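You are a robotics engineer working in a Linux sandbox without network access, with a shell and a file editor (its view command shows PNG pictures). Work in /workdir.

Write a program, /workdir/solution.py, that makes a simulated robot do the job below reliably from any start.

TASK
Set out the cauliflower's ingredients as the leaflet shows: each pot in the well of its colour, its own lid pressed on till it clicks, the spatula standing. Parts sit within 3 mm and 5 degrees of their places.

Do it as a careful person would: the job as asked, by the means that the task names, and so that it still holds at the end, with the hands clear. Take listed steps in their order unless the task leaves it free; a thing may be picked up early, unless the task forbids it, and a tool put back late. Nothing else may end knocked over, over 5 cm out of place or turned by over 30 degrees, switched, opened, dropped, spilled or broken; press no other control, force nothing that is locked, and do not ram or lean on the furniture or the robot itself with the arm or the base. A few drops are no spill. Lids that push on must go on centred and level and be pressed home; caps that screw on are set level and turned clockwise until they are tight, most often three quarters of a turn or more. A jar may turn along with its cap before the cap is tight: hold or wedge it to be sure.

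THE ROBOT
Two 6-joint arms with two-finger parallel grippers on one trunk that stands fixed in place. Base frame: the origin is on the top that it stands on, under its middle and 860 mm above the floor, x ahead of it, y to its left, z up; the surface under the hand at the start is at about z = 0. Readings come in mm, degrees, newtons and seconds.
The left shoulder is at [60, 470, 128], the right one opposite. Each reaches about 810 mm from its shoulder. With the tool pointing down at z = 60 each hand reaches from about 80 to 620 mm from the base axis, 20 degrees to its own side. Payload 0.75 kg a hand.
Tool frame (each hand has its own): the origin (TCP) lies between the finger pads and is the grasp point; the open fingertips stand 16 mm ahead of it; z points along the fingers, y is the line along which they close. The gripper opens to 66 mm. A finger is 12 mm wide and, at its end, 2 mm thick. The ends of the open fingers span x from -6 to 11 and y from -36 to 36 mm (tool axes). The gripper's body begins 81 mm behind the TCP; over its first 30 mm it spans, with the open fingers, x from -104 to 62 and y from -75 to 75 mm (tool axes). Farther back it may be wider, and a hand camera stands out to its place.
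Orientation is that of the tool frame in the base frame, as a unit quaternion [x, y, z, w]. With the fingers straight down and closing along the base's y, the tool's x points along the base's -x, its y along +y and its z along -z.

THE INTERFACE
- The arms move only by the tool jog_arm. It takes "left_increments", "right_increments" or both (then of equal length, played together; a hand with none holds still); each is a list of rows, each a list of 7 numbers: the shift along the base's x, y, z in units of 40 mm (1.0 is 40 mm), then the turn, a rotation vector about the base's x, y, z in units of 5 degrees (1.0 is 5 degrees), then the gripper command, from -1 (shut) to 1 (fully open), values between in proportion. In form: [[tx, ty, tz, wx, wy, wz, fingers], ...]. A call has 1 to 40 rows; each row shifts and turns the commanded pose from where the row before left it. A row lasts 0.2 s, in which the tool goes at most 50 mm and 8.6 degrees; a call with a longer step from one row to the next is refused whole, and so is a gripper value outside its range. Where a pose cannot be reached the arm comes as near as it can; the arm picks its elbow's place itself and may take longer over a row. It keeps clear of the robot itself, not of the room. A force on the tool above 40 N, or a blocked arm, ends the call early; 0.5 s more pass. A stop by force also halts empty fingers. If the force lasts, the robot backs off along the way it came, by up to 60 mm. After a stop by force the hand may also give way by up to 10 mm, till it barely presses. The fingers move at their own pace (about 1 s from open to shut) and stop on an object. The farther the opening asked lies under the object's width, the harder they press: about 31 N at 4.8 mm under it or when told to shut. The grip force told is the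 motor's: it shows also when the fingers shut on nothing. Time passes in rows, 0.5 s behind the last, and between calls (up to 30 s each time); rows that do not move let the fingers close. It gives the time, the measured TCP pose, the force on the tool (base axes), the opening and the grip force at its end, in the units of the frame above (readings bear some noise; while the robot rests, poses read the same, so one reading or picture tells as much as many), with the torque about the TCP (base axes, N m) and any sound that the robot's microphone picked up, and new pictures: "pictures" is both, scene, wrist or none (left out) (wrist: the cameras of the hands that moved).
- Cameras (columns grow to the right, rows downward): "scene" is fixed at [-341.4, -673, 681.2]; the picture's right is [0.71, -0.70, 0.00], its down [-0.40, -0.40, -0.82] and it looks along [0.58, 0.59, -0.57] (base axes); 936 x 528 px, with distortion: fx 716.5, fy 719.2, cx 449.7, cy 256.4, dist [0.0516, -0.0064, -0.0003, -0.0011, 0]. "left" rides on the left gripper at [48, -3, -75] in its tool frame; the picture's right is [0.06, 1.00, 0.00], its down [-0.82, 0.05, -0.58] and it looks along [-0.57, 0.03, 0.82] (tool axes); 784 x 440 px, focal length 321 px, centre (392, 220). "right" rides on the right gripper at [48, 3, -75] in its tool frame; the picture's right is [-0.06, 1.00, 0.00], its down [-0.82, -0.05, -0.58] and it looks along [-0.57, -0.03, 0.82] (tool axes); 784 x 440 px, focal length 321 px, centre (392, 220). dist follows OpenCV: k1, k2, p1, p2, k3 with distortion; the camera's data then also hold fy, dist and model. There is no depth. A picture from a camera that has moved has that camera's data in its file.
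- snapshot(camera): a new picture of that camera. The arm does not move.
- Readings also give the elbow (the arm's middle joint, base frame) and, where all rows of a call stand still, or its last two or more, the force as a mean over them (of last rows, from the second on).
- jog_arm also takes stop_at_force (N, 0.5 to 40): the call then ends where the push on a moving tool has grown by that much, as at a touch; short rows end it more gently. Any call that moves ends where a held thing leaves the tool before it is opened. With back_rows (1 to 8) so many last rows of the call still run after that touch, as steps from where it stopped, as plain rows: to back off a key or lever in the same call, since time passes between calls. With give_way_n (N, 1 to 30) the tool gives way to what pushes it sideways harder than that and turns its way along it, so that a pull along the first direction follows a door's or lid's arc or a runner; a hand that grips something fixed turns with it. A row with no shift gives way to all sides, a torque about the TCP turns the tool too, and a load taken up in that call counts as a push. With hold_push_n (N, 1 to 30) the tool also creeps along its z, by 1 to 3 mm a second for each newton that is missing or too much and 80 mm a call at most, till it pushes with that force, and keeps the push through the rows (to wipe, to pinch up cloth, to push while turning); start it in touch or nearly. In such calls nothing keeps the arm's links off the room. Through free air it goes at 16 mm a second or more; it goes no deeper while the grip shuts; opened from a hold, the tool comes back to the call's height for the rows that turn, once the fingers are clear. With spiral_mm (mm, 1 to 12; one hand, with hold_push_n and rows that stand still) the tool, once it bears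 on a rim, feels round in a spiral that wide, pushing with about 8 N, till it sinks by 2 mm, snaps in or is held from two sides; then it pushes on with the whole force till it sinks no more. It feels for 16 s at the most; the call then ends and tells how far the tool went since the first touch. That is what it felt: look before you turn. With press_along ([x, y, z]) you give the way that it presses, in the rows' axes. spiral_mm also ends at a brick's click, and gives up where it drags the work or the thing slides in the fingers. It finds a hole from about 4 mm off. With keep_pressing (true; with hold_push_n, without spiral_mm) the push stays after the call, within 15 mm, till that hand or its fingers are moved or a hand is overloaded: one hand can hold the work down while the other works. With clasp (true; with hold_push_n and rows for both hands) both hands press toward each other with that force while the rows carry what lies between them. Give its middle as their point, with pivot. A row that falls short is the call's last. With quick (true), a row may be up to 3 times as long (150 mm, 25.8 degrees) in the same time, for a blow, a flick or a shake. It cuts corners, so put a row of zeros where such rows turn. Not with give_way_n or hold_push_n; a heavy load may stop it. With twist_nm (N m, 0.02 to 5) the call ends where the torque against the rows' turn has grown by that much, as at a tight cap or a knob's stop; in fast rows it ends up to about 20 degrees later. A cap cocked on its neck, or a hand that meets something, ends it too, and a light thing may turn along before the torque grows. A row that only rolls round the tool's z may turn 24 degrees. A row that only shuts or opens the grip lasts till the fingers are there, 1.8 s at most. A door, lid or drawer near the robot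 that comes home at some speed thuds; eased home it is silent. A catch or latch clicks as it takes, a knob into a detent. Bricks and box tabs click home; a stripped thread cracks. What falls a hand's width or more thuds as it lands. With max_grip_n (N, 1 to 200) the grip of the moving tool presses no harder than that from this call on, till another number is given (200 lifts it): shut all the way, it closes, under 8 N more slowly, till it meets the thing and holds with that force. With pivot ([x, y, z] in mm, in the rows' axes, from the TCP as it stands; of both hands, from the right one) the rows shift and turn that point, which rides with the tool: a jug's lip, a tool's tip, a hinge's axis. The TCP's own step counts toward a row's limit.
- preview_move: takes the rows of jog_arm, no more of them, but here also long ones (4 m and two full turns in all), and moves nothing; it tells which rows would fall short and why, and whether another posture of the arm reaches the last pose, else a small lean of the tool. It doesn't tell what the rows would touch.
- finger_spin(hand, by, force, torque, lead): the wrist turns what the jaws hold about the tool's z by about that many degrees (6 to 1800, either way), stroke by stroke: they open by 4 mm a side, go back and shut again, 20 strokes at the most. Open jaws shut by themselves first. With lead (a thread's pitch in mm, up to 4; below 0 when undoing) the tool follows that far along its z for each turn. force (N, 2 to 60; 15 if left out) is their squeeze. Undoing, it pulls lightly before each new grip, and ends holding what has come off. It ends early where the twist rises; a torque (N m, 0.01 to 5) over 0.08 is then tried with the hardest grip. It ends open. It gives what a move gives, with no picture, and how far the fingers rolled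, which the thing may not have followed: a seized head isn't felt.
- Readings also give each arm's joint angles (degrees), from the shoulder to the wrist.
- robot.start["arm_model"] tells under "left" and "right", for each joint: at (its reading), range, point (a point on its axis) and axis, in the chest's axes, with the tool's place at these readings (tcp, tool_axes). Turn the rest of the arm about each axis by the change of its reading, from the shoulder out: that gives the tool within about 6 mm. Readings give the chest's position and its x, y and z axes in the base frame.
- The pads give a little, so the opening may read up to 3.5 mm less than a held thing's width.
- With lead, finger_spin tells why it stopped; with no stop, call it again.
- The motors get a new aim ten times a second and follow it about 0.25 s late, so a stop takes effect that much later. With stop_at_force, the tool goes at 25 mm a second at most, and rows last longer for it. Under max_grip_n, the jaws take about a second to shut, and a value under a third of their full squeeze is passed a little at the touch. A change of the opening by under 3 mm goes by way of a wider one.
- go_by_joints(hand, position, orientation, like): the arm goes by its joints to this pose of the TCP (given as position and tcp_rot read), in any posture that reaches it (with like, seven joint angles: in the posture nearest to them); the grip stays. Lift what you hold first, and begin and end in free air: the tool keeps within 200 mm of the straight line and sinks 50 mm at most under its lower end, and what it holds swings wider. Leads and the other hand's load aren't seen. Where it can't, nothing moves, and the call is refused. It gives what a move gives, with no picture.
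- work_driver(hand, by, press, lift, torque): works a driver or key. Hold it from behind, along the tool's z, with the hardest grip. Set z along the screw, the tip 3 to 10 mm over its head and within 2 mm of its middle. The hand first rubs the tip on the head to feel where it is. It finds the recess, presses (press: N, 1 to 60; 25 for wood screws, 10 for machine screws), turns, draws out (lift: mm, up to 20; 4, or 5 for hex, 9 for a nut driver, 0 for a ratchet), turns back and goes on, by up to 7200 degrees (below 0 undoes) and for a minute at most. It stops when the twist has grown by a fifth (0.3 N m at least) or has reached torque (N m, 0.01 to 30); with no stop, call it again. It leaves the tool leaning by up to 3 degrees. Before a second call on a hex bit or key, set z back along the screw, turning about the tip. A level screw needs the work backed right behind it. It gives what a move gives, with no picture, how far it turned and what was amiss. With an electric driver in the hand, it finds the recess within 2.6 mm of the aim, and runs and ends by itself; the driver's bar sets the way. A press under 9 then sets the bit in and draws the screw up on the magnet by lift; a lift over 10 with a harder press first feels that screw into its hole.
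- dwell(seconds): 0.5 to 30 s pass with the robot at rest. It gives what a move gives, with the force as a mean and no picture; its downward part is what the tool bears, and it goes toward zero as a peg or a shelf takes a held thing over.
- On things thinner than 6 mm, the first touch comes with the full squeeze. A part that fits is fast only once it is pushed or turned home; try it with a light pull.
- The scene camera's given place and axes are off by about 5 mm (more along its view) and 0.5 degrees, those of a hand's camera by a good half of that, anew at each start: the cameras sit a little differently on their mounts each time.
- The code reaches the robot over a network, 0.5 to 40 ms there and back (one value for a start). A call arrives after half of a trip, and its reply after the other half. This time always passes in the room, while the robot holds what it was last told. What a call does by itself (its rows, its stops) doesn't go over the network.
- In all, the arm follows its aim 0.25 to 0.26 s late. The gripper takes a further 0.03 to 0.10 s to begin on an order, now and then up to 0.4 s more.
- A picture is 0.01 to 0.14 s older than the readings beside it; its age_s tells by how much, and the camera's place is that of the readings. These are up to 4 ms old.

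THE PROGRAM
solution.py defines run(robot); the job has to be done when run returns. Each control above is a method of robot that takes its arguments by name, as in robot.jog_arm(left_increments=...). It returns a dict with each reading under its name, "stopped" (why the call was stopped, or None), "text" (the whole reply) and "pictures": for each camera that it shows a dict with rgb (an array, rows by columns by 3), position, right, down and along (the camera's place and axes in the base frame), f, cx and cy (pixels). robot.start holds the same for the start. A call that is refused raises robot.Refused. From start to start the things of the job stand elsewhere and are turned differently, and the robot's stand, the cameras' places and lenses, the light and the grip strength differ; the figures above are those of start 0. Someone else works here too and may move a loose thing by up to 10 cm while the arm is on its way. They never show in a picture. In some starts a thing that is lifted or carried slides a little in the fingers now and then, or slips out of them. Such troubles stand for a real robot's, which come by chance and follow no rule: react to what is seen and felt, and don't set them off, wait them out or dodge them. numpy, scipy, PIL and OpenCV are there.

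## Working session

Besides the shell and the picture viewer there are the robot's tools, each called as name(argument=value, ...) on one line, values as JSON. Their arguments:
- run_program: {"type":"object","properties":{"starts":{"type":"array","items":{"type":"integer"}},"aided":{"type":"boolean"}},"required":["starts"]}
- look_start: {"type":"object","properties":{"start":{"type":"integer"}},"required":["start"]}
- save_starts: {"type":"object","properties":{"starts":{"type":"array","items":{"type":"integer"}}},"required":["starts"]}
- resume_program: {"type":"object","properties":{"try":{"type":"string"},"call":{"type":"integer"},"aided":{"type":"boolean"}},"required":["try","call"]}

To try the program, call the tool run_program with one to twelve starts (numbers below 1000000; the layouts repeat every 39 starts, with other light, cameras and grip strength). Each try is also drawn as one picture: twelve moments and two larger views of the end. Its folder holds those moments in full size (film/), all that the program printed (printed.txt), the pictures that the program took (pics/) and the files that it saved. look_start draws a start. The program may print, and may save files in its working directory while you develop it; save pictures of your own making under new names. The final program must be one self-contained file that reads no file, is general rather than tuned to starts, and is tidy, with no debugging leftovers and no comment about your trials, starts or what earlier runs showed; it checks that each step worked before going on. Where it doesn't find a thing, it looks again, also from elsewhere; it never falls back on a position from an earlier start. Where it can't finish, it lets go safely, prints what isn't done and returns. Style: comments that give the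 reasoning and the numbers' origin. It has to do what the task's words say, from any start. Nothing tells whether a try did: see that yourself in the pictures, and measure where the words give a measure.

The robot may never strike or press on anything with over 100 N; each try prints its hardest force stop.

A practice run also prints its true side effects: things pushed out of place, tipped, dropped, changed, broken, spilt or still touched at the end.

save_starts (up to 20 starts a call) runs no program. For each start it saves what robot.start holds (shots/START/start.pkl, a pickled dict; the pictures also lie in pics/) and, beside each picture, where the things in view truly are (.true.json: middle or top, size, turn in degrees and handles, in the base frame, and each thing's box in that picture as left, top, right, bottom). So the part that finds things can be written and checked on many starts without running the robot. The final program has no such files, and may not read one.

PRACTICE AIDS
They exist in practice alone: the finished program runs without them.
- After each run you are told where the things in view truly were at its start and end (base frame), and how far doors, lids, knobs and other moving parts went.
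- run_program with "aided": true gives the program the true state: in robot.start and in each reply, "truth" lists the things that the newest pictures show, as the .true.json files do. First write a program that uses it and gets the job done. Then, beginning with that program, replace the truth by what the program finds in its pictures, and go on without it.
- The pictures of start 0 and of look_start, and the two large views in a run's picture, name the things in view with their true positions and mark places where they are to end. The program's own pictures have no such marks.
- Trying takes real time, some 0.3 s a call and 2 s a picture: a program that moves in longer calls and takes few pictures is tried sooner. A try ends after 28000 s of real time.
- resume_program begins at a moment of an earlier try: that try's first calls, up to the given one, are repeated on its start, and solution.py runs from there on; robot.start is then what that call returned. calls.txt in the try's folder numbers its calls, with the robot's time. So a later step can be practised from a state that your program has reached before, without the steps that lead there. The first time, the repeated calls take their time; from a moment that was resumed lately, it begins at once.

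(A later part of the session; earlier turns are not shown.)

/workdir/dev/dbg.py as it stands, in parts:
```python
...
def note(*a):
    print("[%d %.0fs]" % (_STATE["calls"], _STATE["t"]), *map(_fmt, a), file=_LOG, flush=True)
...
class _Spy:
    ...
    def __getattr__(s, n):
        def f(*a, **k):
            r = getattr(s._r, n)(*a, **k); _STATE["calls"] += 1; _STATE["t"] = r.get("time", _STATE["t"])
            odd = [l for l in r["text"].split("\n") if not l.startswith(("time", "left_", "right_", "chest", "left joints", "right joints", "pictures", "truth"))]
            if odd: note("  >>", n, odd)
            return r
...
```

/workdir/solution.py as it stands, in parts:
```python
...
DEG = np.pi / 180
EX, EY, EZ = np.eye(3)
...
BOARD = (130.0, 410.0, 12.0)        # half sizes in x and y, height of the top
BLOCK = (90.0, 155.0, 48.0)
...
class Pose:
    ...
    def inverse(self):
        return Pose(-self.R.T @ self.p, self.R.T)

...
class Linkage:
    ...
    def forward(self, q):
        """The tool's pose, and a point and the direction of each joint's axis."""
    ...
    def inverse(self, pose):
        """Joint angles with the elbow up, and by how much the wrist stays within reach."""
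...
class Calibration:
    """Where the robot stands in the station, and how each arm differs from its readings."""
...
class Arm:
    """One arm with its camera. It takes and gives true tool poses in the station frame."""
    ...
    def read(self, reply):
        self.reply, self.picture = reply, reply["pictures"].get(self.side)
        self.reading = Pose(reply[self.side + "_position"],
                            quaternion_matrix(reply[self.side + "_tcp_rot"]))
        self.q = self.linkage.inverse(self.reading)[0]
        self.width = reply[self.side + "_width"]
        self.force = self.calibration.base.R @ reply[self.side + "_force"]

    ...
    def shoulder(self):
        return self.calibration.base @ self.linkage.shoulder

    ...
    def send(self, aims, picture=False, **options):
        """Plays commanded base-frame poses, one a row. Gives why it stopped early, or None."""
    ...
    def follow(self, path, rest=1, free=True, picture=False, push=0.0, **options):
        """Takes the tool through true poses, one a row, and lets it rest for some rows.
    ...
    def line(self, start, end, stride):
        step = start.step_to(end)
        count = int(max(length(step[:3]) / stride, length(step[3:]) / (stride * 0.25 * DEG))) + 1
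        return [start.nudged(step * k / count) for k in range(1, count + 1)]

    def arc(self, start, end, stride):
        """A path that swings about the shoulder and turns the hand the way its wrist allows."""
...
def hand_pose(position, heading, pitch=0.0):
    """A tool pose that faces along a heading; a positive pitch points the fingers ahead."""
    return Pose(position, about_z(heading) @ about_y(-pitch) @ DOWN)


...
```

```bash
cd /workdir && for s in 2 6 10; do echo == $s; grep -E "TROUBLE|>>|placed|plan|wiggle" runs/007_start$s/notes.txt | grep -v "heard: snap'\]" | sed 's/; the commanded pose is now the measured one//; s/stops so far: [0-9]*, the hardest at//; s/(the readings are from after the stop)//; s/the force on the tool passed its limit/FORCE/' | grep -v "TROUBLE the move" | cut -c1-150; done; echo; grep -E "TROUBLE|>>|placed|plan" runs/007_start9/notes.txt | tail -12 | cut -c1-150
```

```text
== 2
[31 119s] plan teal pot left 0.00 [129.52 371.47 49.98] [-0. -0. -1.] [ 48.78 -46.9 68. ] [-0. 0. -1.] None
[44 146s] placed teal pot 0.69 [-0.83 -0.33 1.89] [-0.51 -0.06]
[49 171s] >> jog_arm [' 47 N', 'stopped in row 19 (right hand): FORCE at 47 N ']
[50 172s] >> jog_arm [' 47 N']
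[51 174s] >> jog_arm [' 47 N']
[52 177s] >> jog_arm [' 47 N']
[53 180s] >> jog_arm [' 47 N']
[54 182s] >> jog_arm [' 47 N']
[55 188s] >> jog_arm [' 47 N']
[56 193s] >> jog_arm [' 47 N']
[57 196s] >> jog_arm [' 47 N']
[58 199s] >> jog_arm [' 47 N']
[58 199s] plan yellow pot left 0.00 [-162.07 295.82 38.11] [ 0. -0. -1.] [49.5 29.4 68. ] [-0. 0. -1.] None
[59 203s] >> jog_arm [' 47 N']
[60 204s] >> jog_arm [' 47 N']
[61 206s] >> jog_arm [' 47 N']
[62 207s] >> jog_arm [' 47 N']
[63 213s] >> jog_arm [' 47 N']
[64 215s] >> jog_arm [' 47 N']
[65 216s] >> jog_arm [' 47 N']
[66 218s] >> jog_arm [' 47 N']
[67 219s] >> jog_arm [' 47 N']
[68 220s] >> jog_arm [' 47 N']
[69 222s] >> jog_arm [' 47 N']
[69 222s] placed yellow pot 0.51 [-0.48 0.24 1.34] [0.67 1.78]
[70 225s] >> jog_arm [' 47 N']
[71 230s] >> jog_arm [' 47 N']
[71 230s] plan red pot left 0.00 [159.81 274.82 38.54] [ 0. -0. -1.] [-39.22 -6.9 68. ] [-0. 0. -1.] None
[72 234s] >> jog_arm [' 47 N']
[73 235s] >> jog_arm [' 47 N']
[74 236s] >> jog_arm [' 47 N']
[75 237s] >> jog_arm [' 47 N']
[76 238s] >> jog_arm [' 47 N']
[77 240s] >> jog_arm [' 47 N']
[78 246s] >> jog_arm [' 47 N']
[79 247s] >> jog_arm [' 47 N']
[80 248s] >> jog_arm [' 47 N']
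[81 250s] >> jog_arm [' 47 N']
[82 253s] >> jog_arm [' 47 N']
[82 253s] wiggle 2 foot [-1.49 -0.77 11.6 ] tilt [0.17 0.96] F [ 0.29 3. 19.1 ] w 33.00
[83 255s] >> jog_arm [' 47 N']
[83 255s] wiggle 4 foot [ 1.09 -2.83 10.34] tilt [-0.1 1.16] F [ 2.09 2.81 20.1 ] w 33.20
[84 256s] >> jog_arm [' 47 N']
[85 257s] >> jog_arm [' 47 N']
[86 259s] >> jog_arm [' 47 N']
[86 259s] placed red pot 0.11 [-0.52 -0.05 0.15] [2.01 2.84]
[87 263s] >> jog_arm [' 47 N']
[87 263s] plan blue pot left 0.00 [-54.74 234.36 49.98] [-0. 0. -1.] [-39.22 72.1 68. ] [-0. 0. -1.] None
[88 265s] >> jog_arm [' 47 N']
[89 267s] >> jog_arm [' 47 N']
[90 268s] >> jog_arm [' 47 N']
[91 269s] >> jog_arm [' 47 N']
[92 270s] >> jog_arm [' 47 N']
[93 271s] >> jog_arm [' 47 N']
[94 274s] >> jog_arm [' 47 N']
[95 276s] >> jog_arm [' 47 N']
[96 277s] >> jog_arm [' 47 N']
[97 279s] >> jog_arm [' 47 N']
[98 280s] >> jog_arm [' 47 N']
[99 281s] >> jog_arm [' 47 N']
[100 283s] >> jog_arm [' 47 N']
[100 283s] placed blue pot 0.67 [ 0.95 -0.04 1.95] [0.23 0.1 ]
[101 286s] >> jog_arm [' 47 N']
[102 292s] >> jog_arm [' 47 N']
[103 298s] >> jog_arm [' 47 N']
[104 303s] >> jog_arm [' 47 N']
[105 306s] >> jog_arm [' 47 N']
[106 309s] >> jog_arm [' 47 N']
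[107 313s] >> jog_arm [' 47 N']
[107 313s] plan orange pot left 0.00 [-175.42 211.59 36.96] [ 0. -0. -1.] [ 49.5 109.4 68. ] [-0. 0. -1.] None
[108 316s] >> jog_arm [' 47 N']
[109 318s] >> jog_arm [' 47 N']
[110 319s] >> jog_arm [' 47 N']
[111 320s] >> jog_arm [' 47 N']
[112 321s] >> jog_arm [' 47 N']
[113 322s] >> jog_arm [' 47 N']
[114 328s] >> jog_arm [' 47 N']
[115 329s] >> jog_arm [' 47 N']
[116 330s] >> jog_arm [' 47 N']
[117 332s] >> jog_arm [' 47 N']
[118 335s] >> jog_arm [' 47 N']
[118 335s] wiggle 2 foot [ 0.68 -2.72 12.61] tilt [-0.33 0.89] F [-2.83 8.99 25.1 ] w 52.70
[119 337s] >> jog_arm [' 47 N']
[119 337s] wiggle 4 foot [ 1.23 -1.36 11.81] tilt [-0.43 0.95] F [-0.92 7.1 22. ] w 52.70
[120 338s] >> jog_arm [' 47 N']
[121 339s] >> jog_arm [' 47 N']
[122 341s] >> jog_arm [' 47 N']
[122 341s] placed orange pot 0.60 [0.03 0.04 0.88] [-0.97 1.24]
[123 345s] >> jog_arm [' 47 N']
[124 349s] >> jog_arm [' 47 N']
[125 353s] >> jog_arm [' 47 N']
[125 353s] plan teal lid right 16.00 [-147.44 -282.93 28.27] [ 0.26 0. -0.97] [ 48.17 -43.71 87.04] [ 0.14 0.24 -0.96] None
[126 356s] >> jog_arm [' 47 N']
[127 357s] >> jog_arm [' 47 N']
[128 359s] >> jog_arm [' 47 N']
[129 360s] >> jog_arm [' 47 N']
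[130 360s] >> jog_arm [' 47 N']
[131 362s] >> jog_arm [' 47 N']
[132 370s] >> jog_arm [' 47 N']
[133 371s] >> jog_arm [' 47 N']
[134 373s] >> jog_arm [' 47 N']
[135 374s] >> jog_arm [' 47 N']
[136 375s] >> jog_arm ['heard: snap', ' 47 N']
[137 376s] >> jog_arm [' 47 N']
[138 377s] >> jog_arm [' 47 N']
[139 378s] >> jog_arm [' 47 N']
[140 379s] >> jog_arm [' 47 N']
[141 380s] >> jog_arm [' 47 N']
[142 381s] >> jog_arm [' 47 N']
[143 382s] >> jog_arm [' 47 N']
[144 383s] >> jog_arm [' 47 N']
[145 384s] >> jog_arm [' 47 N']
[146 386s] >> jog_arm [' 47 N']
[146 386s] placed teal lid 0.82 [-0.05 0.37 1.86] [0.19 0.46]
[147 390s] >> jog_arm [' 47 N']
[147 390s] plan yellow lid right 0.00 [ 56.33 -311.38 33.87] [ 0. 0. -1.] [48.91 35.38 86.5 ] [-0. -0. -1.] None
[148 392s] >> jog_arm [' 47 N']
[149 394s] >> jog_arm [' 52 N', 'stopped in row 3 (right hand): FORCE at 52 N ']
[150 395s] >> jog_arm [' 52 N']
[151 396s] >> jog_arm [' 52 N']
[152 398s] >> jog_arm [' 52 N']
[152 398s] plan yellow lid right 0.00 [ 56.3 -311.37 33.79] [-0. 0. -1.] [48.91 35.38 86.5 ] [-0. -0. -1.] None
[153 401s] >> jog_arm [' 52 N']
[154 402s] >> jog_arm [' 52 N']
[155 403s] >> jog_arm [' 52 N', 'stopped in row 4 (right hand): FORCE at 52 N ']
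[156 405s] >> jog_arm [' 52 N']
[157 406s] >> jog_arm [' 52 N']
[158 408s] >> jog_arm [' 52 N']
[158 408s] plan yellow lid right 0.00 [ 56.34 -311.4 33.75] [ 0. -0. -1.] [48.91 35.38 86.5 ] [-0. -0. -1.] None
[159 410s] >> jog_arm [' 52 N']
[160 412s] >> jog_arm [' 52 N']
[161 413s] >> jog_arm [' 52 N', 'stopped in row 4 (right hand): FORCE at 50 N ']
[162 414s] >> jog_arm [' 52 N']
[163 415s] >> jog_arm [' 52 N']
[164 418s] >> jog_arm [' 52 N']
[164 418s] plan red lid right 0.00 [ -56.17 -364.5 33.86] [ 0. 0. -1.] [-39.09 -0.62 86.5 ] [-0. -0. -1.] None
[165 420s] >> jog_arm [' 52 N']
[166 422s] >> jog_arm [' 52 N']
[167 423s] >> jog_arm [' 52 N']
[168 424s] >> jog_arm [' 52 N']
[169 424s] >> jog_arm [' 52 N']
[170 426s] >> jog_arm [' 52 N']
[171 432s] >> jog_arm [' 52 N']
[172 434s] >> jog_arm [' 52 N']
[173 434s] >> jog_arm [' 52 N']
[174 436s] >> jog_arm [' 52 N']
[175 438s] >> jog_arm [' 52 N']
[175 438s] wiggle 2 foot [-5.91 4.05 6.77] tilt [ 0.27 -1.19] F [-1. 0.2 28.6] w 33.60
[176 441s] >> jog_arm [' 52 N']
[176 441s] wiggle 4 foot [-4.77 3.47 6.81] tilt [ 0.21 -0.94] F [-0.61 1.8 20.6 ] w 33.60
[177 442s] >> jog_arm [' 52 N']
[178 443s] >> jog_arm [' 52 N']
[179 444s] >> jog_arm [' 52 N']
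[180 445s] >> jog_arm [' 52 N', 'stopped in row 2 (right hand): FORCE at 40 N ']
[181 447s] >> jog_arm [' 52 N']
[182 448s] >> jog_arm [' 52 N']
[183 452s] >> jog_arm [' 52 N']
[184 456s] >> jog_arm [' 52 N']
[185 462s] >> jog_arm [' 52 N']
[186 466s] >> jog_arm [' 52 N']
[187 469s] >> jog_arm [' 52 N']
[188 472s] >> jog_arm [' 52 N']
[189 476s] >> jog_arm [' 52 N']
[190 479s] >> jog_arm [' 52 N']
[191 482s] >> jog_arm [' 52 N']
[192 488s] >> jog_arm [' 52 N']
[192 488s] plan red lid left 0.00 [-34.47 -7.16 90.03] [-0.32 0.19 -0.93] [-39.09 -7.38 86.5 ] [-0. 0. -1.] None
[193 494s] >> jog_arm [' 52 N']
[194 499s] >> jog_arm [' 52 N']
[195 501s] >> jog_arm [' 52 N']
[196 502s] >> jog_arm [' 52 N']
[197 504s] >> jog_arm [' 52 N']
[198 508s] >> jog_arm [' 52 N']
[199 510s] >> jog_arm [' 52 N']
[200 510s] >> jog_arm [' 52 N']
[201 512s] >> jog_arm ['heard: snap', ' 52 N']
[202 513s] >> jog_arm [' 52 N']
[203 514s] >> jog_arm [' 52 N']
[204 515s] >> jog_arm [' 52 N']
[205 516s] >> jog_arm [' 52 N']
[206 517s] >> jog_arm [' 52 N']
[207 518s] >> jog_arm [' 52 N']
[208 518s] >> jog_arm [' 52 N']
[209 520s] >> jog_arm [' 52 N']
[210 521s] >> jog_arm [' 52 N']
[211 523s] >> jog_arm [' 52 N']
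[211 523s] placed red lid 0.62 [0.2 0.13 2.13] [ 0.36 -0.85]
[212 528s] >> jog_arm [' 52 N']
[213 531s] >> jog_arm [' 52 N']
[213 531s] plan blue lid right 0.00 [ 167.22 -355.11 22.15] [-0. -0. -1.] [-39.09 78.38 86.5 ] [-0. -0. -1.] None
[214 533s] >> jog_arm [' 52 N']
[215 534s] >> jog_arm [' 52 N']
[216 536s] >> jog_arm [' 52 N']
[217 537s] >> jog_arm [' 52 N']
[218 546s] >> jog_arm [' 52 N']
[219 547s] >> jog_arm [' 52 N']
[220 548s] >> jog_arm [' 52 N']
[221 550s] >> jog_arm [' 52 N']
[222 552s] >> jog_arm [' 52 N']
[222 552s] wiggle 2 foot [-1.38 1.62 8.14] tilt [-0.07 -0.73] F [1.09 3.9 7.6 ] w 43.50
[223 555s] >> jog_arm [' 52 N']
[223 555s] wiggle 4 foot [-1.54 1.82 8.14] tilt [-0.17 -0.97] F [0.99 3.2 8.7 ] w 43.50
[224 556s] >> jog_arm [' 52 N']
[225 557s] >> jog_arm [' 52 N']
[226 558s] >> jog_arm [' 52 N']
[227 558s] >> jog_arm [' 52 N']
[228 559s] >> jog_arm [' 52 N']
[229 560s] >> jog_arm [' 52 N', 'stopped in row 2 (right hand): FORCE at 40 N ']
[230 562s] >> jog_arm [' 52 N']
[231 563s] >> jog_arm [' 52 N']
[232 568s] >> jog_arm [' 52 N']
[233 572s] >> jog_arm [' 52 N']
[234 577s] >> jog_arm [' 52 N']
[235 582s] >> jog_arm [' 52 N']
[236 586s] >> jog_arm [' 52 N']
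[237 591s] >> jog_arm [' 52 N']
[238 593s] >> jog_arm [' 52 N']
[239 599s] >> jog_arm [' 52 N']
[240 603s] >> jog_arm [' 52 N']
[241 609s] >> jog_arm [' 52 N']
[242 614s] >> jog_arm [' 52 N']
[243 617s] >> jog_arm [' 52 N']
[244 623s] >> jog_arm [' 52 N']
[245 627s] >> jog_arm [' 52 N']
[246 631s] >> jog_arm [' 52 N']
[247 635s] >> jog_arm [' 52 N']
[248 640s] >> jog_arm [' 52 N']
[249 642s] >> jog_arm [' 52 N']
[250 648s] >> jog_arm [' 52 N']
[251 652s] >> jog_arm [' 52 N']
[252 656s] >> jog_arm [' 52 N']
[252 656s] TROUBLE the blue lid cannot be made out
[253 658s] >> jog_arm [' 52 N']
[254 659s] >> jog_arm [' 52 N']
[255 662s] >> jog_arm [' 52 N']
[256 665s] >> jog_arm [' 52 N']
[257 671s] >> jog_arm [' 52 N']
[258 675s] >> jog_arm [' 52 N']
[259 679s] >> jog_arm [' 52 N']
[260 683s] >> jog_arm [' 52 N']
[261 685s] >> jog_arm [' 52 N']
[262 691s] >> jog_arm [' 52 N']
[263 695s] >> jog_arm [' 52 N']
[264 700s] >> jog_arm [' 52 N']
[265 704s] >> jog_arm [' 52 N']
[266 707s] >> jog_arm [' 52 N']
[267 712s] >> jog_arm [' 52 N']
[268 717s] >> jog_arm [' 52 N']
[269 723s] >> jog_arm [' 52 N']
[270 728s] >> jog_arm [' 52 N']
[271 731s] >> jog_arm [' 52 N']
[272 737s] >> jog_arm [' 52 N']
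[273 741s] >> jog_arm [' 52 N']
[274 745s] >> jog_arm [' 52 N']
[275 749s] >> jog_arm [' 52 N']
[276 754s] >> jog_arm [' 52 N']
[277 756s] >> jog_arm [' 52 N']
[278 762s] >> jog_arm [' 52 N']
[279 766s] >> jog_arm [' 52 N']
[280 770s] >> jog_arm [' 52 N']
[280 770s] TROUBLE the blue lid cannot be made out
[281 772s] >> jog_arm [' 52 N']
[282 773s] >> jog_arm [' 52 N']
[283 777s] >> jog_arm [' 52 N']
[284 780s] >> jog_arm [' 52 N']
[284 780s] plan orange lid right 16.00 [ -0.19 -204.27 35.07] [ 0.11 0.25 -0.96] [ 48.09 112.32 87.04] [ 0.07 0.27 -0.96] None
[285 783s] >> jog_arm [' 52 N']
[286 785s] >> jog_arm [' 52 N']
[287 786s] >> jog_arm [' 52 N']
[288 787s] >> jog_arm [' 52 N']
[289 788s] >> jog_arm [' 52 N']
[290 789s] >> jog_arm [' 52 N']
[291 794s] >> jog_arm [' 52 N']
[292 796s] >> jog_arm [' 52 N']
[293 797s] >> jog_arm [' 52 N']
[294 798s] >> jog_arm [' 52 N']
[295 801s] >> jog_arm [' 52 N']
[295 801s] wiggle 2 foot [-1.98 2.13 6. ] tilt [-0.65 -0.83] F [ 0.39 2. 10.6 ] w 53.50
[296 804s] >> jog_arm [' 52 N']
[296 804s] wiggle 4 foot [-4.47 -1.14 2.03] tilt [-0.23 -0.06] F [-0.11 1.5 8. ] w 53.50
[297 804s] >> jog_arm ['heard: snap', ' 52 N']
[298 805s] >> jog_arm [' 52 N']
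[299 806s] >> jog_arm [' 52 N']
[300 807s] >> jog_arm [' 52 N']
[301 808s] >> jog_arm [' 52 N']
[302 809s] >> jog_arm [' 52 N']
[303 810s] >> jog_arm [' 52 N']
[304 811s] >> jog_arm [' 52 N']
== 6
[33 123s] plan teal pot left 24.00 [ 13.6 197.23 50.68] [ 0.29 -0.29 -0.91] [ 47.74 -43.56 68.53] [ 0.2 -0.35 -0.91] None
[46 147s] placed teal pot 0.80 [0.47 0.21 1.8 ] [0.14 0.04]
[47 151s] plan yellow pot left 24.00 [126.77 375.75 51.02] [ 0.29 0.29 -0.91] [47.74 32.44 68.53] [ 0.2 -0.35 -0.91] None
[58 176s] wiggle 2 foot [ 0.45 -2.63 16.81] tilt [-0.77 1.11] F [-4.26 8.67 21.7 ] w 42.60
[59 178s] wiggle 4 foot [ 0.14 -2.98 16.32] tilt [-0.73 1.19] F [-4.97 10.17 20.9 ] w 42.60
[62 183s] placed yellow pot 0.04 [-0.55 0.81 -0.18] [1.19 0.25]
[70 215s] plan red pot left 8.00 [-47.09 282.67 45.44] [ 0.54 -0.16 -0.82] [-39.07 -5.61 68.34] [ 0.07 -0.12 -0.99] None
[71 220s] TROUBLE the red pot is no longer where it was
[74 225s] plan red pot left 8.00 [-49.41 283.77 49.81] [ 0.1 -0.1 -0.99] [-39.07 -5.61 68.34] [ 0.07 -0.12 -0.99] None
[85 246s] wiggle 2 foot [-0.24 0.05 1.18] tilt [-0.1 0.88] F [ 0.4 -0.1 11.7] w 33.00
[88 250s] placed red pot 0.71 [0.28 0.38 2.32] [ 0.46 -0.64]
[89 255s] plan blue pot left 0.00 [-34.74 381.93 49.81] [ 0. -0. -1.] [-38.5 72.4 68. ] [-0. 0. -1.] None
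[90 257s] TROUBLE the blue pot is no longer where it was
[94 264s] plan blue pot left 0.00 [-87.6 335.99 49.58] [ 0. 0. -1.] [-38.5 72.4 68. ] [-0. 0. -1.] None
[105 286s] wiggle 2 foot [ 3.52 -0.29 16.94] tilt [-0.34 0.9 ] F [-4.03 4.87 19.6 ] w 43.00
[106 289s] wiggle 4 foot [ 2.73 -0.52 16.19] tilt [-0.68 1.22] F [-2.13 3.99 18.7 ] w 43.00
[109 293s] placed blue pot 0.34 [-2.59 4.5 1.6 ] [-1.47 1.66]
[116 320s] plan orange pot left 0.00 [-175.49 329.74 37.98] [ 0. -0. -1.] [ 50.12 109.88 68. ] [-0. 0. -1.] None
[125 341s] wiggle 2 foot [ 0.22 1.29 12.47] tilt [-0.06 0.43] F [-3.65 6.98 16.2 ] w 53.10
[126 343s] wiggle 4 foot [2.13 0.48 0.98] tilt [ 0.1 -0.13] F [-0.02 2.3 11.6 ] w 52.90
[129 347s] placed orange pot 0.44 [ 1.71 -0.65 -1.04] [-1.55 -0.1 ]
[131 355s] plan teal lid right -8.00 [ 157.37 -395.46 21.83] [-0.13 -0.05 -0.99] [ 51.53 -40.47 85.91] [-0.1 -0.1 -0.99] None
[151 385s] placed teal lid 0.85 [-0.79 -0.23 1.97] [-0.13 -0.11]
[162 429s] TROUBLE no way to take the yellow lid from where it is
[170 453s] TROUBLE no way to take the yellow lid from where it is
[178 478s] TROUBLE no way to take the yellow lid from where it is
[181 484s] plan red lid right 8.00 [ 150.2 -232.49 23.26] [ 0.14 -0. -0.99] [-39.03 -2.32 86.88] [ 0.07 0.12 -0.99] None
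[201 514s] placed red lid 0.79 [-0.48 0.03 2.18] [0.28 0.88]
[202 518s] plan blue lid right 0.00 [ 83.98 -270.12 34.56] [ 0. 0. -1.] [-40. 78.5 86.5] [-0. -0. -1.] None
[211 538s] wiggle 2 foot [-0.91 4.52 8.47] tilt [-0.06 -1.42] F [ 2.76 5.72 16.9 ] w 43.50
[212 540s] wiggle 4 foot [-1.42 2.37 7.85] tilt [ 0.26 -1.09] F [ 2.68 2.52 16.5 ] w 43.50
[216 545s] >> jog_arm [' 41 N', 'stopped in row 2 (right hand): FORCE at 41 N ']
[217 547s] >> jog_arm [' 41 N']
[218 548s] >> jog_arm [' 41 N']
[219 552s] >> jog_arm [' 41 N']
[220 556s] >> jog_arm [' 41 N']
[221 562s] >> jog_arm [' 41 N']
[222 566s] >> jog_arm [' 41 N']
[223 569s] >> jog_arm [' 41 N']
[224 571s] >> jog_arm [' 41 N']
[225 575s] >> jog_arm [' 41 N']
[226 578s] >> jog_arm [' 41 N']
[227 587s] >> jog_arm [' 41 N']
[228 588s] >> jog_arm [' 41 N']
[229 593s] >> jog_arm [' 41 N']
[230 597s] >> jog_arm [' 41 N']
[231 599s] >> jog_arm [' 41 N']
[231 599s] plan blue lid left 0.00 [-38.45 71.07 92.77] [-0.01 -0.23 -0.97] [-38.25 71.97 86.5 ] [-0. 0. -1.] None
[232 603s] >> jog_arm [' 41 N']
[233 605s] >> jog_arm [' 41 N']
[234 606s] >> jog_arm [' 41 N']
[235 607s] >> jog_arm [' 41 N']
[236 612s] >> jog_arm [' 41 N']
[237 613s] >> jog_arm [' 41 N']
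[238 614s] >> jog_arm [' 41 N']
[239 616s] >> jog_arm [' 41 N']
[240 618s] >> jog_arm [' 41 N']
[240 618s] wiggle 2 foot [2.16 0.87 7.45] tilt [-0.56 0.88] F [ 0.91 -1.99 11.3 ] w 43.30
[241 621s] >> jog_arm [' 41 N']
[241 621s] wiggle 4 foot [ 2.76 -0.13 7.55] tilt [-0.56 0.88] F [ 1.1 -0.39 10.8 ] w 43.30
[242 622s] >> jog_arm [' 41 N']
[243 622s] >> jog_arm [' 41 N']
[244 623s] >> jog_arm [' 41 N']
[245 624s] >> jog_arm [' 41 N']
[246 625s] >> jog_arm [' 41 N']
[247 626s] >> jog_arm [' 41 N']
[248 627s] >> jog_arm [' 41 N', 'stopped in row 2 (left hand): FORCE at 40 N ']
[249 630s] >> jog_arm [' 41 N']
[250 631s] >> jog_arm [' 41 N']
[251 632s] >> jog_arm [' 41 N']
[252 637s] >> jog_arm [' 41 N']
[253 640s] >> jog_arm [' 41 N']
[254 645s] >> jog_arm [' 41 N']
[255 649s] >> jog_arm [' 41 N']
[255 649s] plan blue lid left 0.00 [-39.12 72.33 90.07] [-0.09 0.24 -0.97] [-38.25 71.97 86.5 ] [-0. 0. -1.] None
[256 654s] >> jog_arm [' 41 N']
[257 660s] >> jog_arm [' 41 N']
[258 661s] >> jog_arm [' 41 N']
[259 662s] >> jog_arm [' 41 N']
[260 663s] >> jog_arm [' 41 N']
[261 664s] >> jog_arm [' 41 N']
[262 665s] >> jog_arm [' 41 N']
[263 668s] >> jog_arm [' 41 N']
[264 670s] >> jog_arm [' 41 N']
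[265 670s] >> jog_arm [' 41 N']
[266 672s] >> jog_arm [' 41 N']
[267 674s] >> jog_arm [' 41 N']
[267 674s] wiggle 2 foot [2.41 2.37 7.89] tilt [-0.39 0.43] F [ 0.51 -1.1 13. ] w 43.50
[268 677s] >> jog_arm [' 41 N']
[268 677s] wiggle 4 foot [2.7 0.56 7.82] tilt [-0.63 0.7 ] F [ 0.8 0.41 11.7 ] w 43.50
[269 678s] >> jog_arm [' 41 N']
[270 679s] >> jog_arm [' 41 N']
[271 680s] >> jog_arm [' 41 N']
[272 681s] >> jog_arm [' 41 N']
[273 682s] >> jog_arm [' 41 N']
[274 683s] >> jog_arm [' 41 N', 'stopped in row 2 (left hand): FORCE at 40 N ']
[275 685s] >> jog_arm [' 41 N']
[276 686s] >> jog_arm [' 41 N']
[277 691s] >> jog_arm [' 41 N']
[278 693s] >> jog_arm [' 41 N']
[279 699s] >> jog_arm [' 41 N']
[280 704s] >> jog_arm [' 41 N']
[281 706s] >> jog_arm [' 41 N']
[282 709s] >> jog_arm [' 41 N']
[283 713s] >> jog_arm [' 41 N']
[284 716s] >> jog_arm [' 41 N']
[285 725s] >> jog_arm [' 41 N']
[286 726s] >> jog_arm [' 41 N']
[287 731s] >> jog_arm [' 41 N']
[288 735s] >> jog_arm [' 41 N']
[289 738s] >> jog_arm [' 41 N']
[290 742s] >> jog_arm [' 41 N']
[291 745s] >> jog_arm [' 41 N']
[292 748s] >> jog_arm [' 41 N']
[293 751s] >> jog_arm [' 41 N']
[294 754s] >> jog_arm [' 41 N']
[295 756s] >> jog_arm [' 41 N']
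[295 756s] TROUBLE the orange lid is not to be found
[296 758s] >> jog_arm [' 41 N']
[297 759s] >> jog_arm [' 41 N']
[298 761s] >> jog_arm [' 41 N']
[299 764s] >> jog_arm [' 41 N']
[300 769s] >> jog_arm [' 41 N']
[301 774s] >> jog_arm [' 41 N']
[302 777s] >> jog_arm [' 41 N']
[303 779s] >> jog_arm [' 41 N']
[304 783s] >> jog_arm [' 41 N']
[305 786s] >> jog_arm [' 41 N']
[306 795s] >> jog_arm [' 41 N']
[307 796s] >> jog_arm [' 41 N']
[308 800s] >> jog_arm [' 41 N']
[309 805s] >> jog_arm [' 41 N']
[310 807s] >> jog_arm [' 41 N']
[311 812s] >> jog_arm [' 41 N']
[312 815s] >> jog_arm [' 41 N']
[313 818s] >> jog_arm [' 41 N']
[314 821s] >> jog_arm [' 41 N']
[315 824s] >> jog_arm [' 41 N']
[316 826s] >> jog_arm [' 41 N']
[316 826s] TROUBLE the orange lid is not to be found
[317 828s] >> jog_arm [' 41 N']
[318 829s] >> jog_arm [' 41 N']
[319 831s] >> jog_arm [' 41 N']
[320 834s] >> jog_arm [' 41 N']
[321 839s] >> jog_arm [' 41 N']
[322 844s] >> jog_arm [' 41 N']
[323 847s] >> jog_arm [' 41 N']
[324 849s] >> jog_arm [' 41 N']
[325 853s] >> jog_arm [' 41 N']
[326 856s] >> jog_arm [' 41 N']
[327 865s] >> jog_arm [' 41 N']
[328 866s] >> jog_arm [' 41 N']
[329 870s] >> jog_arm [' 41 N']
[330 875s] >> jog_arm [' 41 N']
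[331 877s] >> jog_arm [' 41 N']
[332 882s] >> jog_arm [' 41 N']
[333 884s] >> jog_arm [' 41 N']
[334 888s] >> jog_arm [' 41 N']
[335 891s] >> jog_arm [' 41 N']
[336 893s] >> jog_arm [' 41 N']
[337 896s] >> jog_arm [' 41 N']
[337 896s] TROUBLE the orange lid is not to be found
[338 897s] >> jog_arm [' 41 N']
[339 898s] >> jog_arm [' 41 N']
== 10
[33 125s] plan teal pot left 24.00 [ 92.8 234.27 50.08] [ 0.29 -0.29 -0.91] [ 47.74 -43.56 68.53] [ 0.2 -0.35 -0.91] None
[46 147s] placed teal pot 0.82 [-0.96 0.14 1.77] [0.19 0.17]
[47 151s] plan yellow pot left 8.00 [-34.2 292.75 50.32] [ 0.1 -0.1 -0.99] [48.93 30.39 68.34] [ 0.07 -0.12 -0.99] None
[60 172s] placed yellow pot 0.53 [0.12 0.89 1.68] [0.05 0.03]
[64 192s] plan red pot left 0.00 [-171.3 202.74 37.54] [ 0. -0. -1.] [-38.5 -6.6 68. ] [-0. 0. -1.] None
[75 213s] placed red pot 0.66 [0.79 0.6 0.87] [-0.57 2.32]
[77 221s] plan blue pot left 0.00 [159.87 314.65 38.98] [-0.35 -0. -0.94] [-38.5 72.4 68. ] [-0. 0. -1.] None
[88 243s] placed blue pot 0.65 [0.05 0.83 1.38] [-0. 1.69]
[94 263s] plan orange pot left -8.00 [118.71 390.02 43.05] [-0.08 0.12 -0.99] [ 50.89 109.11 67.5 ] [-0.1 0.1 -0.99] None
[95 270s] TROUBLE the orange pot is no longer where it was
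[104 299s] plan orange pot left -8.00 [118.49 390. 43.33] [-0.07 0.12 -0.99] [ 50.89 109.11 67.5 ] [-0.1 0.1 -0.99] None
[105 305s] TROUBLE the orange pot is no longer where it was
[113 330s] plan orange pot left -8.00 [118.23 389.96 43.3 ] [-0.07 0.12 -0.99] [ 50.89 109.11 67.5 ] [-0.1 0.1 -0.99] None
[114 337s] TROUBLE the orange pot is no longer where it was
[118 347s] plan teal lid right 0.00 [ 172.32 -286.87 22.04] [ 0. -0. -1.] [ 50.47 -41.53 86.5 ] [-0. -0. -1.] None
[138 376s] placed teal lid 0.82 [0.38 0.84 1.96] [0.65 0.64]
[139 380s] plan yellow lid right 0.00 [ -24.08 -314.66 34.26] [ 0. -0. -1.] [49.75 35.03 86.5 ] [-0. -0. -1.] None
[153 404s] >> jog_arm [' 40 N', 'stopped in row 2 (right hand): FORCE at 40 N ']
[154 406s] >> jog_arm [' 40 N']
[155 407s] >> jog_arm [' 40 N']
[156 411s] >> jog_arm [' 40 N']
[157 414s] >> jog_arm [' 40 N']
[158 420s] >> jog_arm [' 40 N']
[159 424s] >> jog_arm [' 40 N']
[160 427s] >> jog_arm [' 40 N']
[161 430s] >> jog_arm [' 40 N']
[162 435s] >> jog_arm [' 40 N']
[162 435s] plan yellow lid right 0.00 [50.42 34.1 88.32] [-0. 0. -1.] [49.75 35.03 86.5 ] [-0. -0. -1.] None
[163 440s] >> jog_arm [' 40 N']
[164 441s] >> jog_arm [' 40 N']
[165 442s] >> jog_arm [' 40 N']
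[166 443s] >> jog_arm [' 40 N']
[167 444s] >> jog_arm [' 40 N']
[168 445s] >> jog_arm [' 40 N']
[169 448s] >> jog_arm [' 40 N']
[170 449s] >> jog_arm [' 40 N']
[171 450s] >> jog_arm [' 40 N']
[172 452s] >> jog_arm [' 40 N']
[173 453s] >> jog_arm [' 40 N']
[174 454s] >> jog_arm [' 40 N']
[175 454s] >> jog_arm [' 40 N']
[176 455s] >> jog_arm [' 40 N']
[177 456s] >> jog_arm [' 40 N']
[178 457s] >> jog_arm [' 40 N']
[179 458s] >> jog_arm ['heard: pop', ' 40 N', 'stopped in row 1 (right hand): FORCE at 40 N ']
[180 459s] >> jog_arm ['heard: snap', ' 40 N']
[181 461s] >> jog_arm [' 40 N']
[182 462s] >> jog_arm [' 40 N']
[183 466s] >> jog_arm [' 40 N']
[184 472s] >> jog_arm [' 40 N']
[185 478s] >> jog_arm [' 40 N']
[186 482s] >> jog_arm [' 40 N']
[187 485s] >> jog_arm [' 40 N']
[187 485s] plan yellow lid right 0.00 [50.88 34.83 88.46] [-0. -0.01 -1. ] [49.75 35.03 86.5 ] [-0. -0. -1.] None
[188 487s] >> jog_arm [' 40 N']
[189 489s] >> jog_arm [' 40 N']
[190 490s] >> jog_arm [' 40 N']
[191 491s] >> jog_arm [' 40 N']
[192 492s] >> jog_arm [' 40 N']
[193 493s] >> jog_arm ['heard: pop', ' 40 N']
[194 496s] >> jog_arm ['heard: snap', ' 40 N']
[195 497s] >> jog_arm [' 40 N']
[196 499s] >> jog_arm [' 40 N']
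[197 500s] >> jog_arm [' 40 N']
[198 501s] >> jog_arm [' 40 N']
[199 502s] >> jog_arm [' 40 N']
[200 502s] >> jog_arm [' 40 N']
[201 503s] >> jog_arm [' 40 N']
[202 505s] >> jog_arm [' 40 N']
[203 506s] >> jog_arm [' 40 N']
[204 507s] >> jog_arm [' 40 N']
[205 508s] >> jog_arm [' 40 N']
[206 510s] >> jog_arm [' 40 N']
[206 510s] placed yellow lid 0.80 [0.12 0.43 2.13] [0.72 0.92]
[207 514s] >> jog_arm [' 40 N']
[207 514s] plan red lid right 0.00 [ 37.33 -226.66 34.27] [ 0. 0. -1.] [-38.25 -0.97 86.5 ] [-0. -0. -1.] None
[208 516s] >> jog_arm [' 40 N']
[209 517s] >> jog_arm [' 40 N']
[210 519s] >> jog_arm [' 40 N']
[211 520s] >> jog_arm [' 40 N']
[212 525s] >> jog_arm [' 40 N']
[213 526s] >> jog_arm [' 40 N']
[214 527s] >> jog_arm [' 40 N']
[215 529s] >> jog_arm ['heard: snap', ' 40 N']
[216 530s] >> jog_arm [' 40 N']
[217 531s] >> jog_arm [' 40 N']
[218 532s] >> jog_arm [' 40 N']
[219 532s] >> jog_arm [' 40 N']
[220 533s] >> jog_arm [' 40 N']
[221 534s] >> jog_arm ['heard: pop', ' 42 N', 'stopped in row 2 (right hand): FORCE at 42 N ']
[222 536s] >> jog_arm ['heard: snap', ' 42 N']
[223 537s] >> jog_arm [' 42 N']
[224 540s] >> jog_arm [' 42 N']
[225 544s] >> jog_arm [' 42 N']
[226 550s] >> jog_arm [' 42 N']
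[227 554s] >> jog_arm [' 42 N']
[228 557s] >> jog_arm [' 42 N']
[229 560s] >> jog_arm [' 42 N']
[230 564s] >> jog_arm [' 42 N']
[231 567s] >> jog_arm [' 42 N']
[232 570s] >> jog_arm [' 42 N']
[233 574s] >> jog_arm [' 42 N']
[234 578s] >> jog_arm [' 42 N']
[235 580s] >> jog_arm [' 42 N']
[236 585s] >> jog_arm [' 42 N']
[237 588s] >> jog_arm [' 42 N']
[238 591s] >> jog_arm [' 42 N']
[239 594s] >> jog_arm [' 42 N']
[240 597s] >> jog_arm [' 42 N']
[241 599s] >> jog_arm [' 42 N']
[241 599s] TROUBLE the red lid is not to be found
[242 601s] >> jog_arm [' 42 N']
[243 602s] >> jog_arm [' 42 N']
[244 604s] >> jog_arm [' 42 N']
[245 607s] >> jog_arm [' 42 N']
[246 612s] >> jog_arm [' 42 N']
[247 617s] >> jog_arm [' 42 N']
[248 619s] >> jog_arm [' 42 N']
[249 622s] >> jog_arm [' 42 N']
[250 626s] >> jog_arm [' 42 N']
[251 630s] >> jog_arm [' 42 N']
[252 632s] >> jog_arm [' 42 N']
[253 636s] >> jog_arm [' 42 N']
[254 640s] >> jog_arm [' 42 N']
[255 643s] >> jog_arm [' 42 N']
[256 647s] >> jog_arm [' 42 N']
[257 650s] >> jog_arm [' 42 N']
[258 654s] >> jog_arm [' 42 N']
[259 656s] >> jog_arm [' 42 N']
[260 659s] >> jog_arm [' 42 N']
[261 662s] >> jog_arm [' 42 N']
[261 662s] TROUBLE the red lid is not to be found
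[262 663s] >> jog_arm [' 42 N']
[263 664s] >> jog_arm [' 42 N']
[264 666s] >> jog_arm [' 42 N']
[265 669s] >> jog_arm [' 42 N']
[265 669s] plan blue lid right 0.00 [-115.33 -305.46 34.21] [ 0. 0. -1.] [-38.25 78.03 86.5 ] [-0. -0. -1.] None
[266 671s] >> jog_arm [' 42 N']
[267 673s] >> jog_arm [' 42 N']
[268 674s] >> jog_arm [' 42 N']
[269 676s] >> jog_arm [' 42 N']
[270 682s] >> jog_arm ['heard: pop', ' 42 N']
[271 683s] >> jog_arm [' 42 N']
[272 684s] >> jog_arm [' 42 N']
[273 686s] >> jog_arm [' 42 N']
[274 688s] >> jog_arm [' 42 N']
[274 688s] wiggle 2 foot [ 6.12 -2.33 7. ] tilt [-0.49 -0.41] F [1.08 2.81 9.8 ] w 43.70
[275 691s] >> jog_arm [' 42 N']
[275 691s] wiggle 4 foot [ 5.33 -1.08 6.99] tilt [-0.27 -0.56] F [1.39 1.61 8.3 ] w 43.70
[276 692s] >> jog_arm [' 42 N']
[277 693s] >> jog_arm [' 42 N']
[278 694s] >> jog_arm [' 42 N']
[279 694s] >> jog_arm [' 42 N']
[280 695s] >> jog_arm [' 42 N']
[281 696s] >> jog_arm [' 42 N']
[282 697s] >> jog_arm [' 42 N', 'stopped in row 1 (right hand): FORCE at 40 N ']
[283 698s] >> jog_arm [' 42 N']
[284 700s] >> jog_arm [' 42 N']
[285 704s] >> jog_arm [' 42 N']
[286 708s] >> jog_arm [' 42 N']
[287 713s] >> jog_arm [' 42 N']
[288 718s] >> jog_arm [' 42 N']
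[289 721s] >> jog_arm [' 42 N']
[290 725s] >> jog_arm [' 42 N']
[291 728s] >> jog_arm [' 42 N']
[292 733s] >> jog_arm [' 42 N']
[293 737s] >> jog_arm [' 42 N']
[294 743s] >> jog_arm [' 42 N']
[295 748s] >> jog_arm [' 42 N']
[296 750s] >> jog_arm [' 42 N']
[297 756s] >> jog_arm [' 42 N']
[298 760s] >> jog_arm [' 42 N']
[299 764s] >> jog_arm [' 42 N']
[300 767s] >> jog_arm [' 42 N']
[301 770s] >> jog_arm [' 42 N']
[302 775s] >> jog_arm [' 42 N']
[303 779s] >> jog_arm [' 42 N']
[304 784s] >> jog_arm [' 42 N']
[305 788s] >> jog_arm [' 42 N']
[306 790s] >> jog_arm [' 42 N']
[307 796s] >> jog_arm [' 42 N']
[308 800s] >> jog_arm [' 42 N']
[309 804s] >> jog_arm [' 42 N']
[309 804s] TROUBLE the blue lid cannot be made out
[310 805s] >> jog_arm [' 42 N']
[311 806s] >> jog_arm [' 42 N']
[312 809s] >> jog_arm [' 42 N']
[313 812s] >> jog_arm [' 42 N']
[314 818s] >> jog_arm [' 42 N']
[315 822s] >> jog_arm [' 42 N']
[316 825s] >> jog_arm [' 42 N']
[317 829s] >> jog_arm [' 42 N']
[318 831s] >> jog_arm [' 42 N']
[319 837s] >> jog_arm [' 42 N']
[320 841s] >> jog_arm [' 42 N']
[321 845s] >> jog_arm [' 42 N']
[322 848s] >> jog_arm [' 42 N']
[323 851s] >> jog_arm [' 42 N']
[324 856s] >> jog_arm [' 42 N']
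[325 861s] >> jog_arm [' 42 N']
[326 866s] >> jog_arm [' 42 N']
[327 871s] >> jog_arm [' 42 N']
[328 874s] >> jog_arm [' 42 N']
[329 879s] >> jog_arm [' 42 N']
[330 884s] >> jog_arm [' 42 N']
[331 887s] >> jog_arm [' 42 N']
[332 889s] >> jog_arm [' 42 N']
[333 893s] >> jog_arm [' 42 N']
[334 897s] >> jog_arm [' 42 N']
[335 900s] >> jog_arm [' 42 N']
[336 903s] >> jog_arm [' 42 N']
[337 907s] >> jog_arm [' 42 N']
[338 910s] >> jog_arm [' 42 N']
[339 915s] >> jog_arm [' 42 N']
[340 919s] >> jog_arm [' 42 N']
[341 922s] >> jog_arm [' 42 N']
[342 925s] >> jog_arm [' 42 N']
[343 930s] >> jog_arm [' 42 N']
[344 935s] >> jog_arm [' 42 N']
[345 939s] >> jog_arm [' 42 N']
[346 942s] >> jog_arm [' 42 N']
[346 942s] plan blue lid right -8.00 [-29.22 60.54 78.72] [-0.18 0.54 -0.82] [-35. 75. 85.91] [-0.14 0. -0.99] None
[347 946s] >> jog_arm [' 42 N']
[348 952s] >> jog_arm [' 42 N']
[349 953s] >> jog_arm [' 42 N']
[350 955s] >> jog_arm [' 42 N']
[351 955s] >> jog_arm [' 42 N']
[352 956s] >> jog_arm [' 42 N']
[353 958s] >> jog_arm [' 42 N']
[354 966s] >> jog_arm [' 42 N']
[355 968s] >> jog_arm [' 42 N']
[356 969s] >> jog_arm [' 42 N']
[357 970s] >> jog_arm [' 42 N']
[358 973s] >> jog_arm [' 42 N']
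[358 973s] wiggle 2 foot [ 3.25 -0.5 7.26] tilt [-0.44 -0.38] F [1.39 1.51 9.6 ] w 42.90
[359 975s] >> jog_arm [' 42 N']
[359 975s] wiggle 4 foot [ 3.69 -0.27 7.24] tilt [-0.55 -0.73] F [1.77 4.21 8.4 ] w 42.90
[360 976s] >> jog_arm [' 42 N']
[361 977s] >> jog_arm [' 42 N']
[362 978s] >> jog_arm [' 42 N']
[363 979s] >> jog_arm [' 42 N']
[364 980s] >> jog_arm [' 42 N']
[365 981s] >> jog_arm [' 42 N']
[366 982s] >> jog_arm [' 42 N']
[367 983s] >> jog_arm [' 42 N']
[368 985s] >> jog_arm [' 42 N']
[369 987s] >> jog_arm [' 42 N']
[369 987s] placed blue lid 0.03 [-1.2 -1.76 -1.53] [-0.52 -0.42]

[283 694s] >> jog_arm ['stops so far: 1, the hardest at 42 N']
[284 698s] >> jog_arm ['stops so far: 1, the hardest at 42 N']
[285 700s] >> jog_arm ['stops so far: 1, the hardest at 42 N']
[286 705s] >> jog_arm ['stops so far: 1, the hardest at 42 N']
[287 708s] >> jog_arm ['stops so far: 1, the hardest at 42 N']
[288 711s] >> jog_arm ['stops so far: 1, the hardest at 42 N']
[289 714s] >> jog_arm ['stops so far: 1, the hardest at 42 N']
[290 717s] >> jog_arm ['stops so far: 1, the hardest at 42 N']
[291 720s] >> jog_arm ['stops so far: 1, the hardest at 42 N']
[291 720s] TROUBLE the orange lid is not to be found
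[292 721s] >> jog_arm ['stops so far: 1, the hardest at 42 N']
[293 722s] >> jog_arm ['stops so far: 1, the hardest at 42 N']
```

View /workdir/runs/007_start10/film.png

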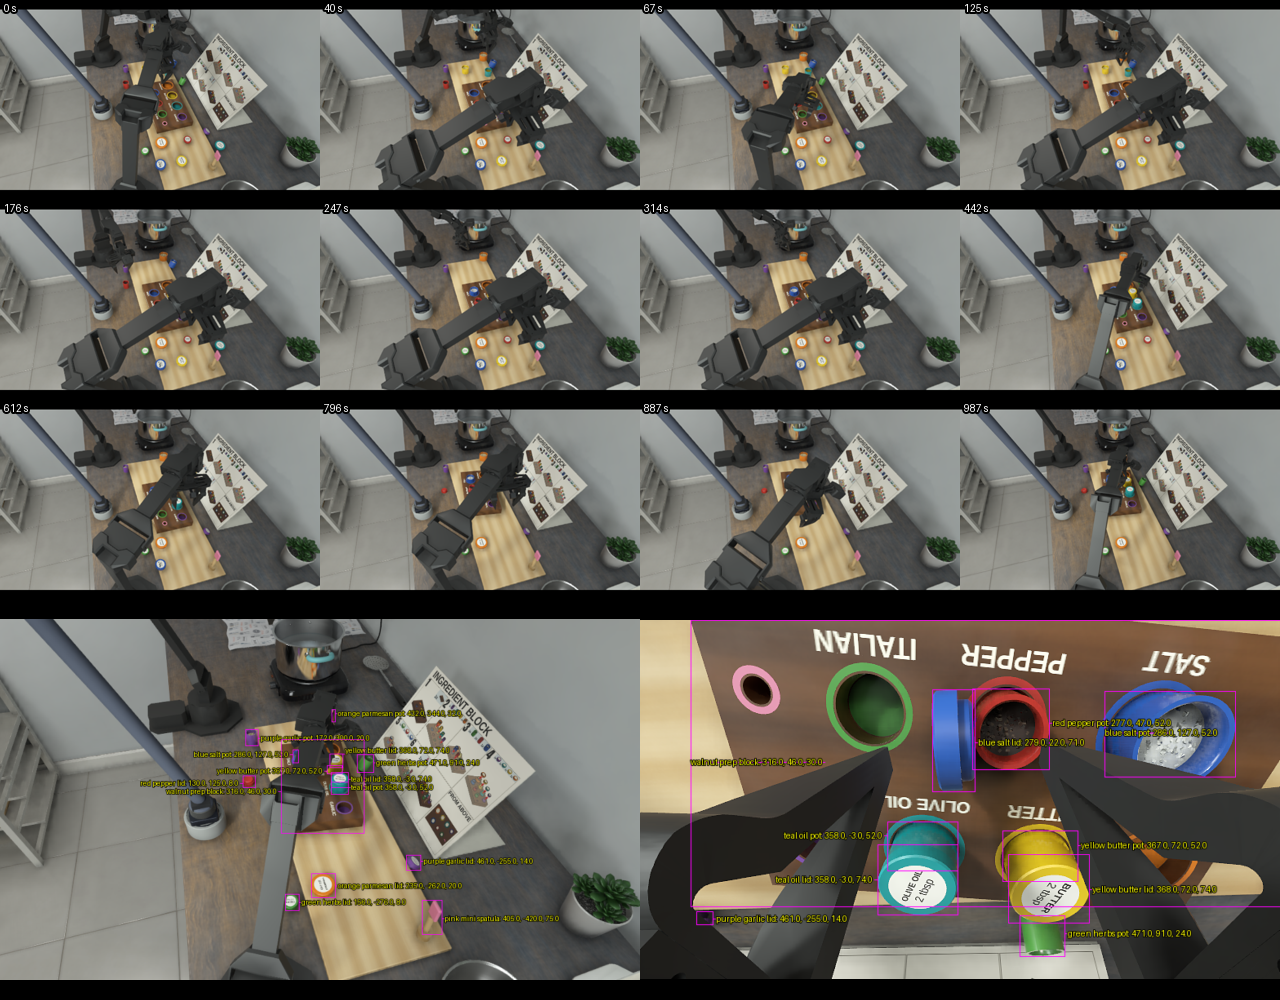

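```bash
cd /workdir
python3 - <<'EOF'
s=open('/workdir/dev/dbg.py').read()
s=s.replace('"pictures", "truth"))]','"pictures", "truth", "stops so far", "taken"))]').replace('if odd: note("  >>", n, odd)','if odd: note("  >>", [l[:90] for l in odd])')
open('/workdir/dev/dbg.py','w').write(s)
EOF
cat > dev/e3.py <<'EOF'

def run(robot):
    import pickle
    cal=Calibration(); arms=[Arm(robot,s,cal) for s in ('left','right')]; log=[]
    rng=np.random.default_rng(1)
    for arm in arms:
        sh=arm.linkage.shoulder
        high = arm.pose + EZ * max(0, 300 - arm.pose.p[2])
        arm.follow(arm.line(arm.pose, high, 34)+arm.arc(high,hand_pose([280,.9*sh[1],330],0),34))
    for arm,pose in ((arms[0],hand_pose([260,150,170],-.7)),(arms[1],hand_pose([330,-60,170],.9,.3))):
        arm.follow(arm.arc(arm.pose,pose,34),rest=2); q0=arm.linkage.inverse(pose)[0]
        def go(tag,dq,rows=1):
            q1=arm.linkage.inverse(arm.aim)[0]
            arm.send([arm.linkage.forward(q1+(q0+dq*DEG-q1)*(k+1)/rows)[0] for k in range(rows)])
            log.append((arm.side,tag,dq.copy(),(arm.q-q0)/DEG,arm.reply['time']))
        one=np.ones(6)
        for a in np.r_[np.arange(0,1.6,.15),np.arange(1.5,-1.6,-.15),np.arange(-1.5,1.3,.15)]: go('ramp',a*one)
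        for k in range(30):
            dq=rng.normal(0,1.0,6); go('step1',dq)
            if k%5==0: go('wait',dq,3)
        for k in range(20): go('step4',rng.normal(0,1.0,6),4)
        arm.follow(arm.arc(arm.pose,hand_pose([280,.9*arm.linkage.shoulder[1],330],0),34))
    pickle.dump(log,open('log.pkl','wb'))
EOF
cat src/*.py dev/e3.py > solution.py
```

```text
(no output)
```

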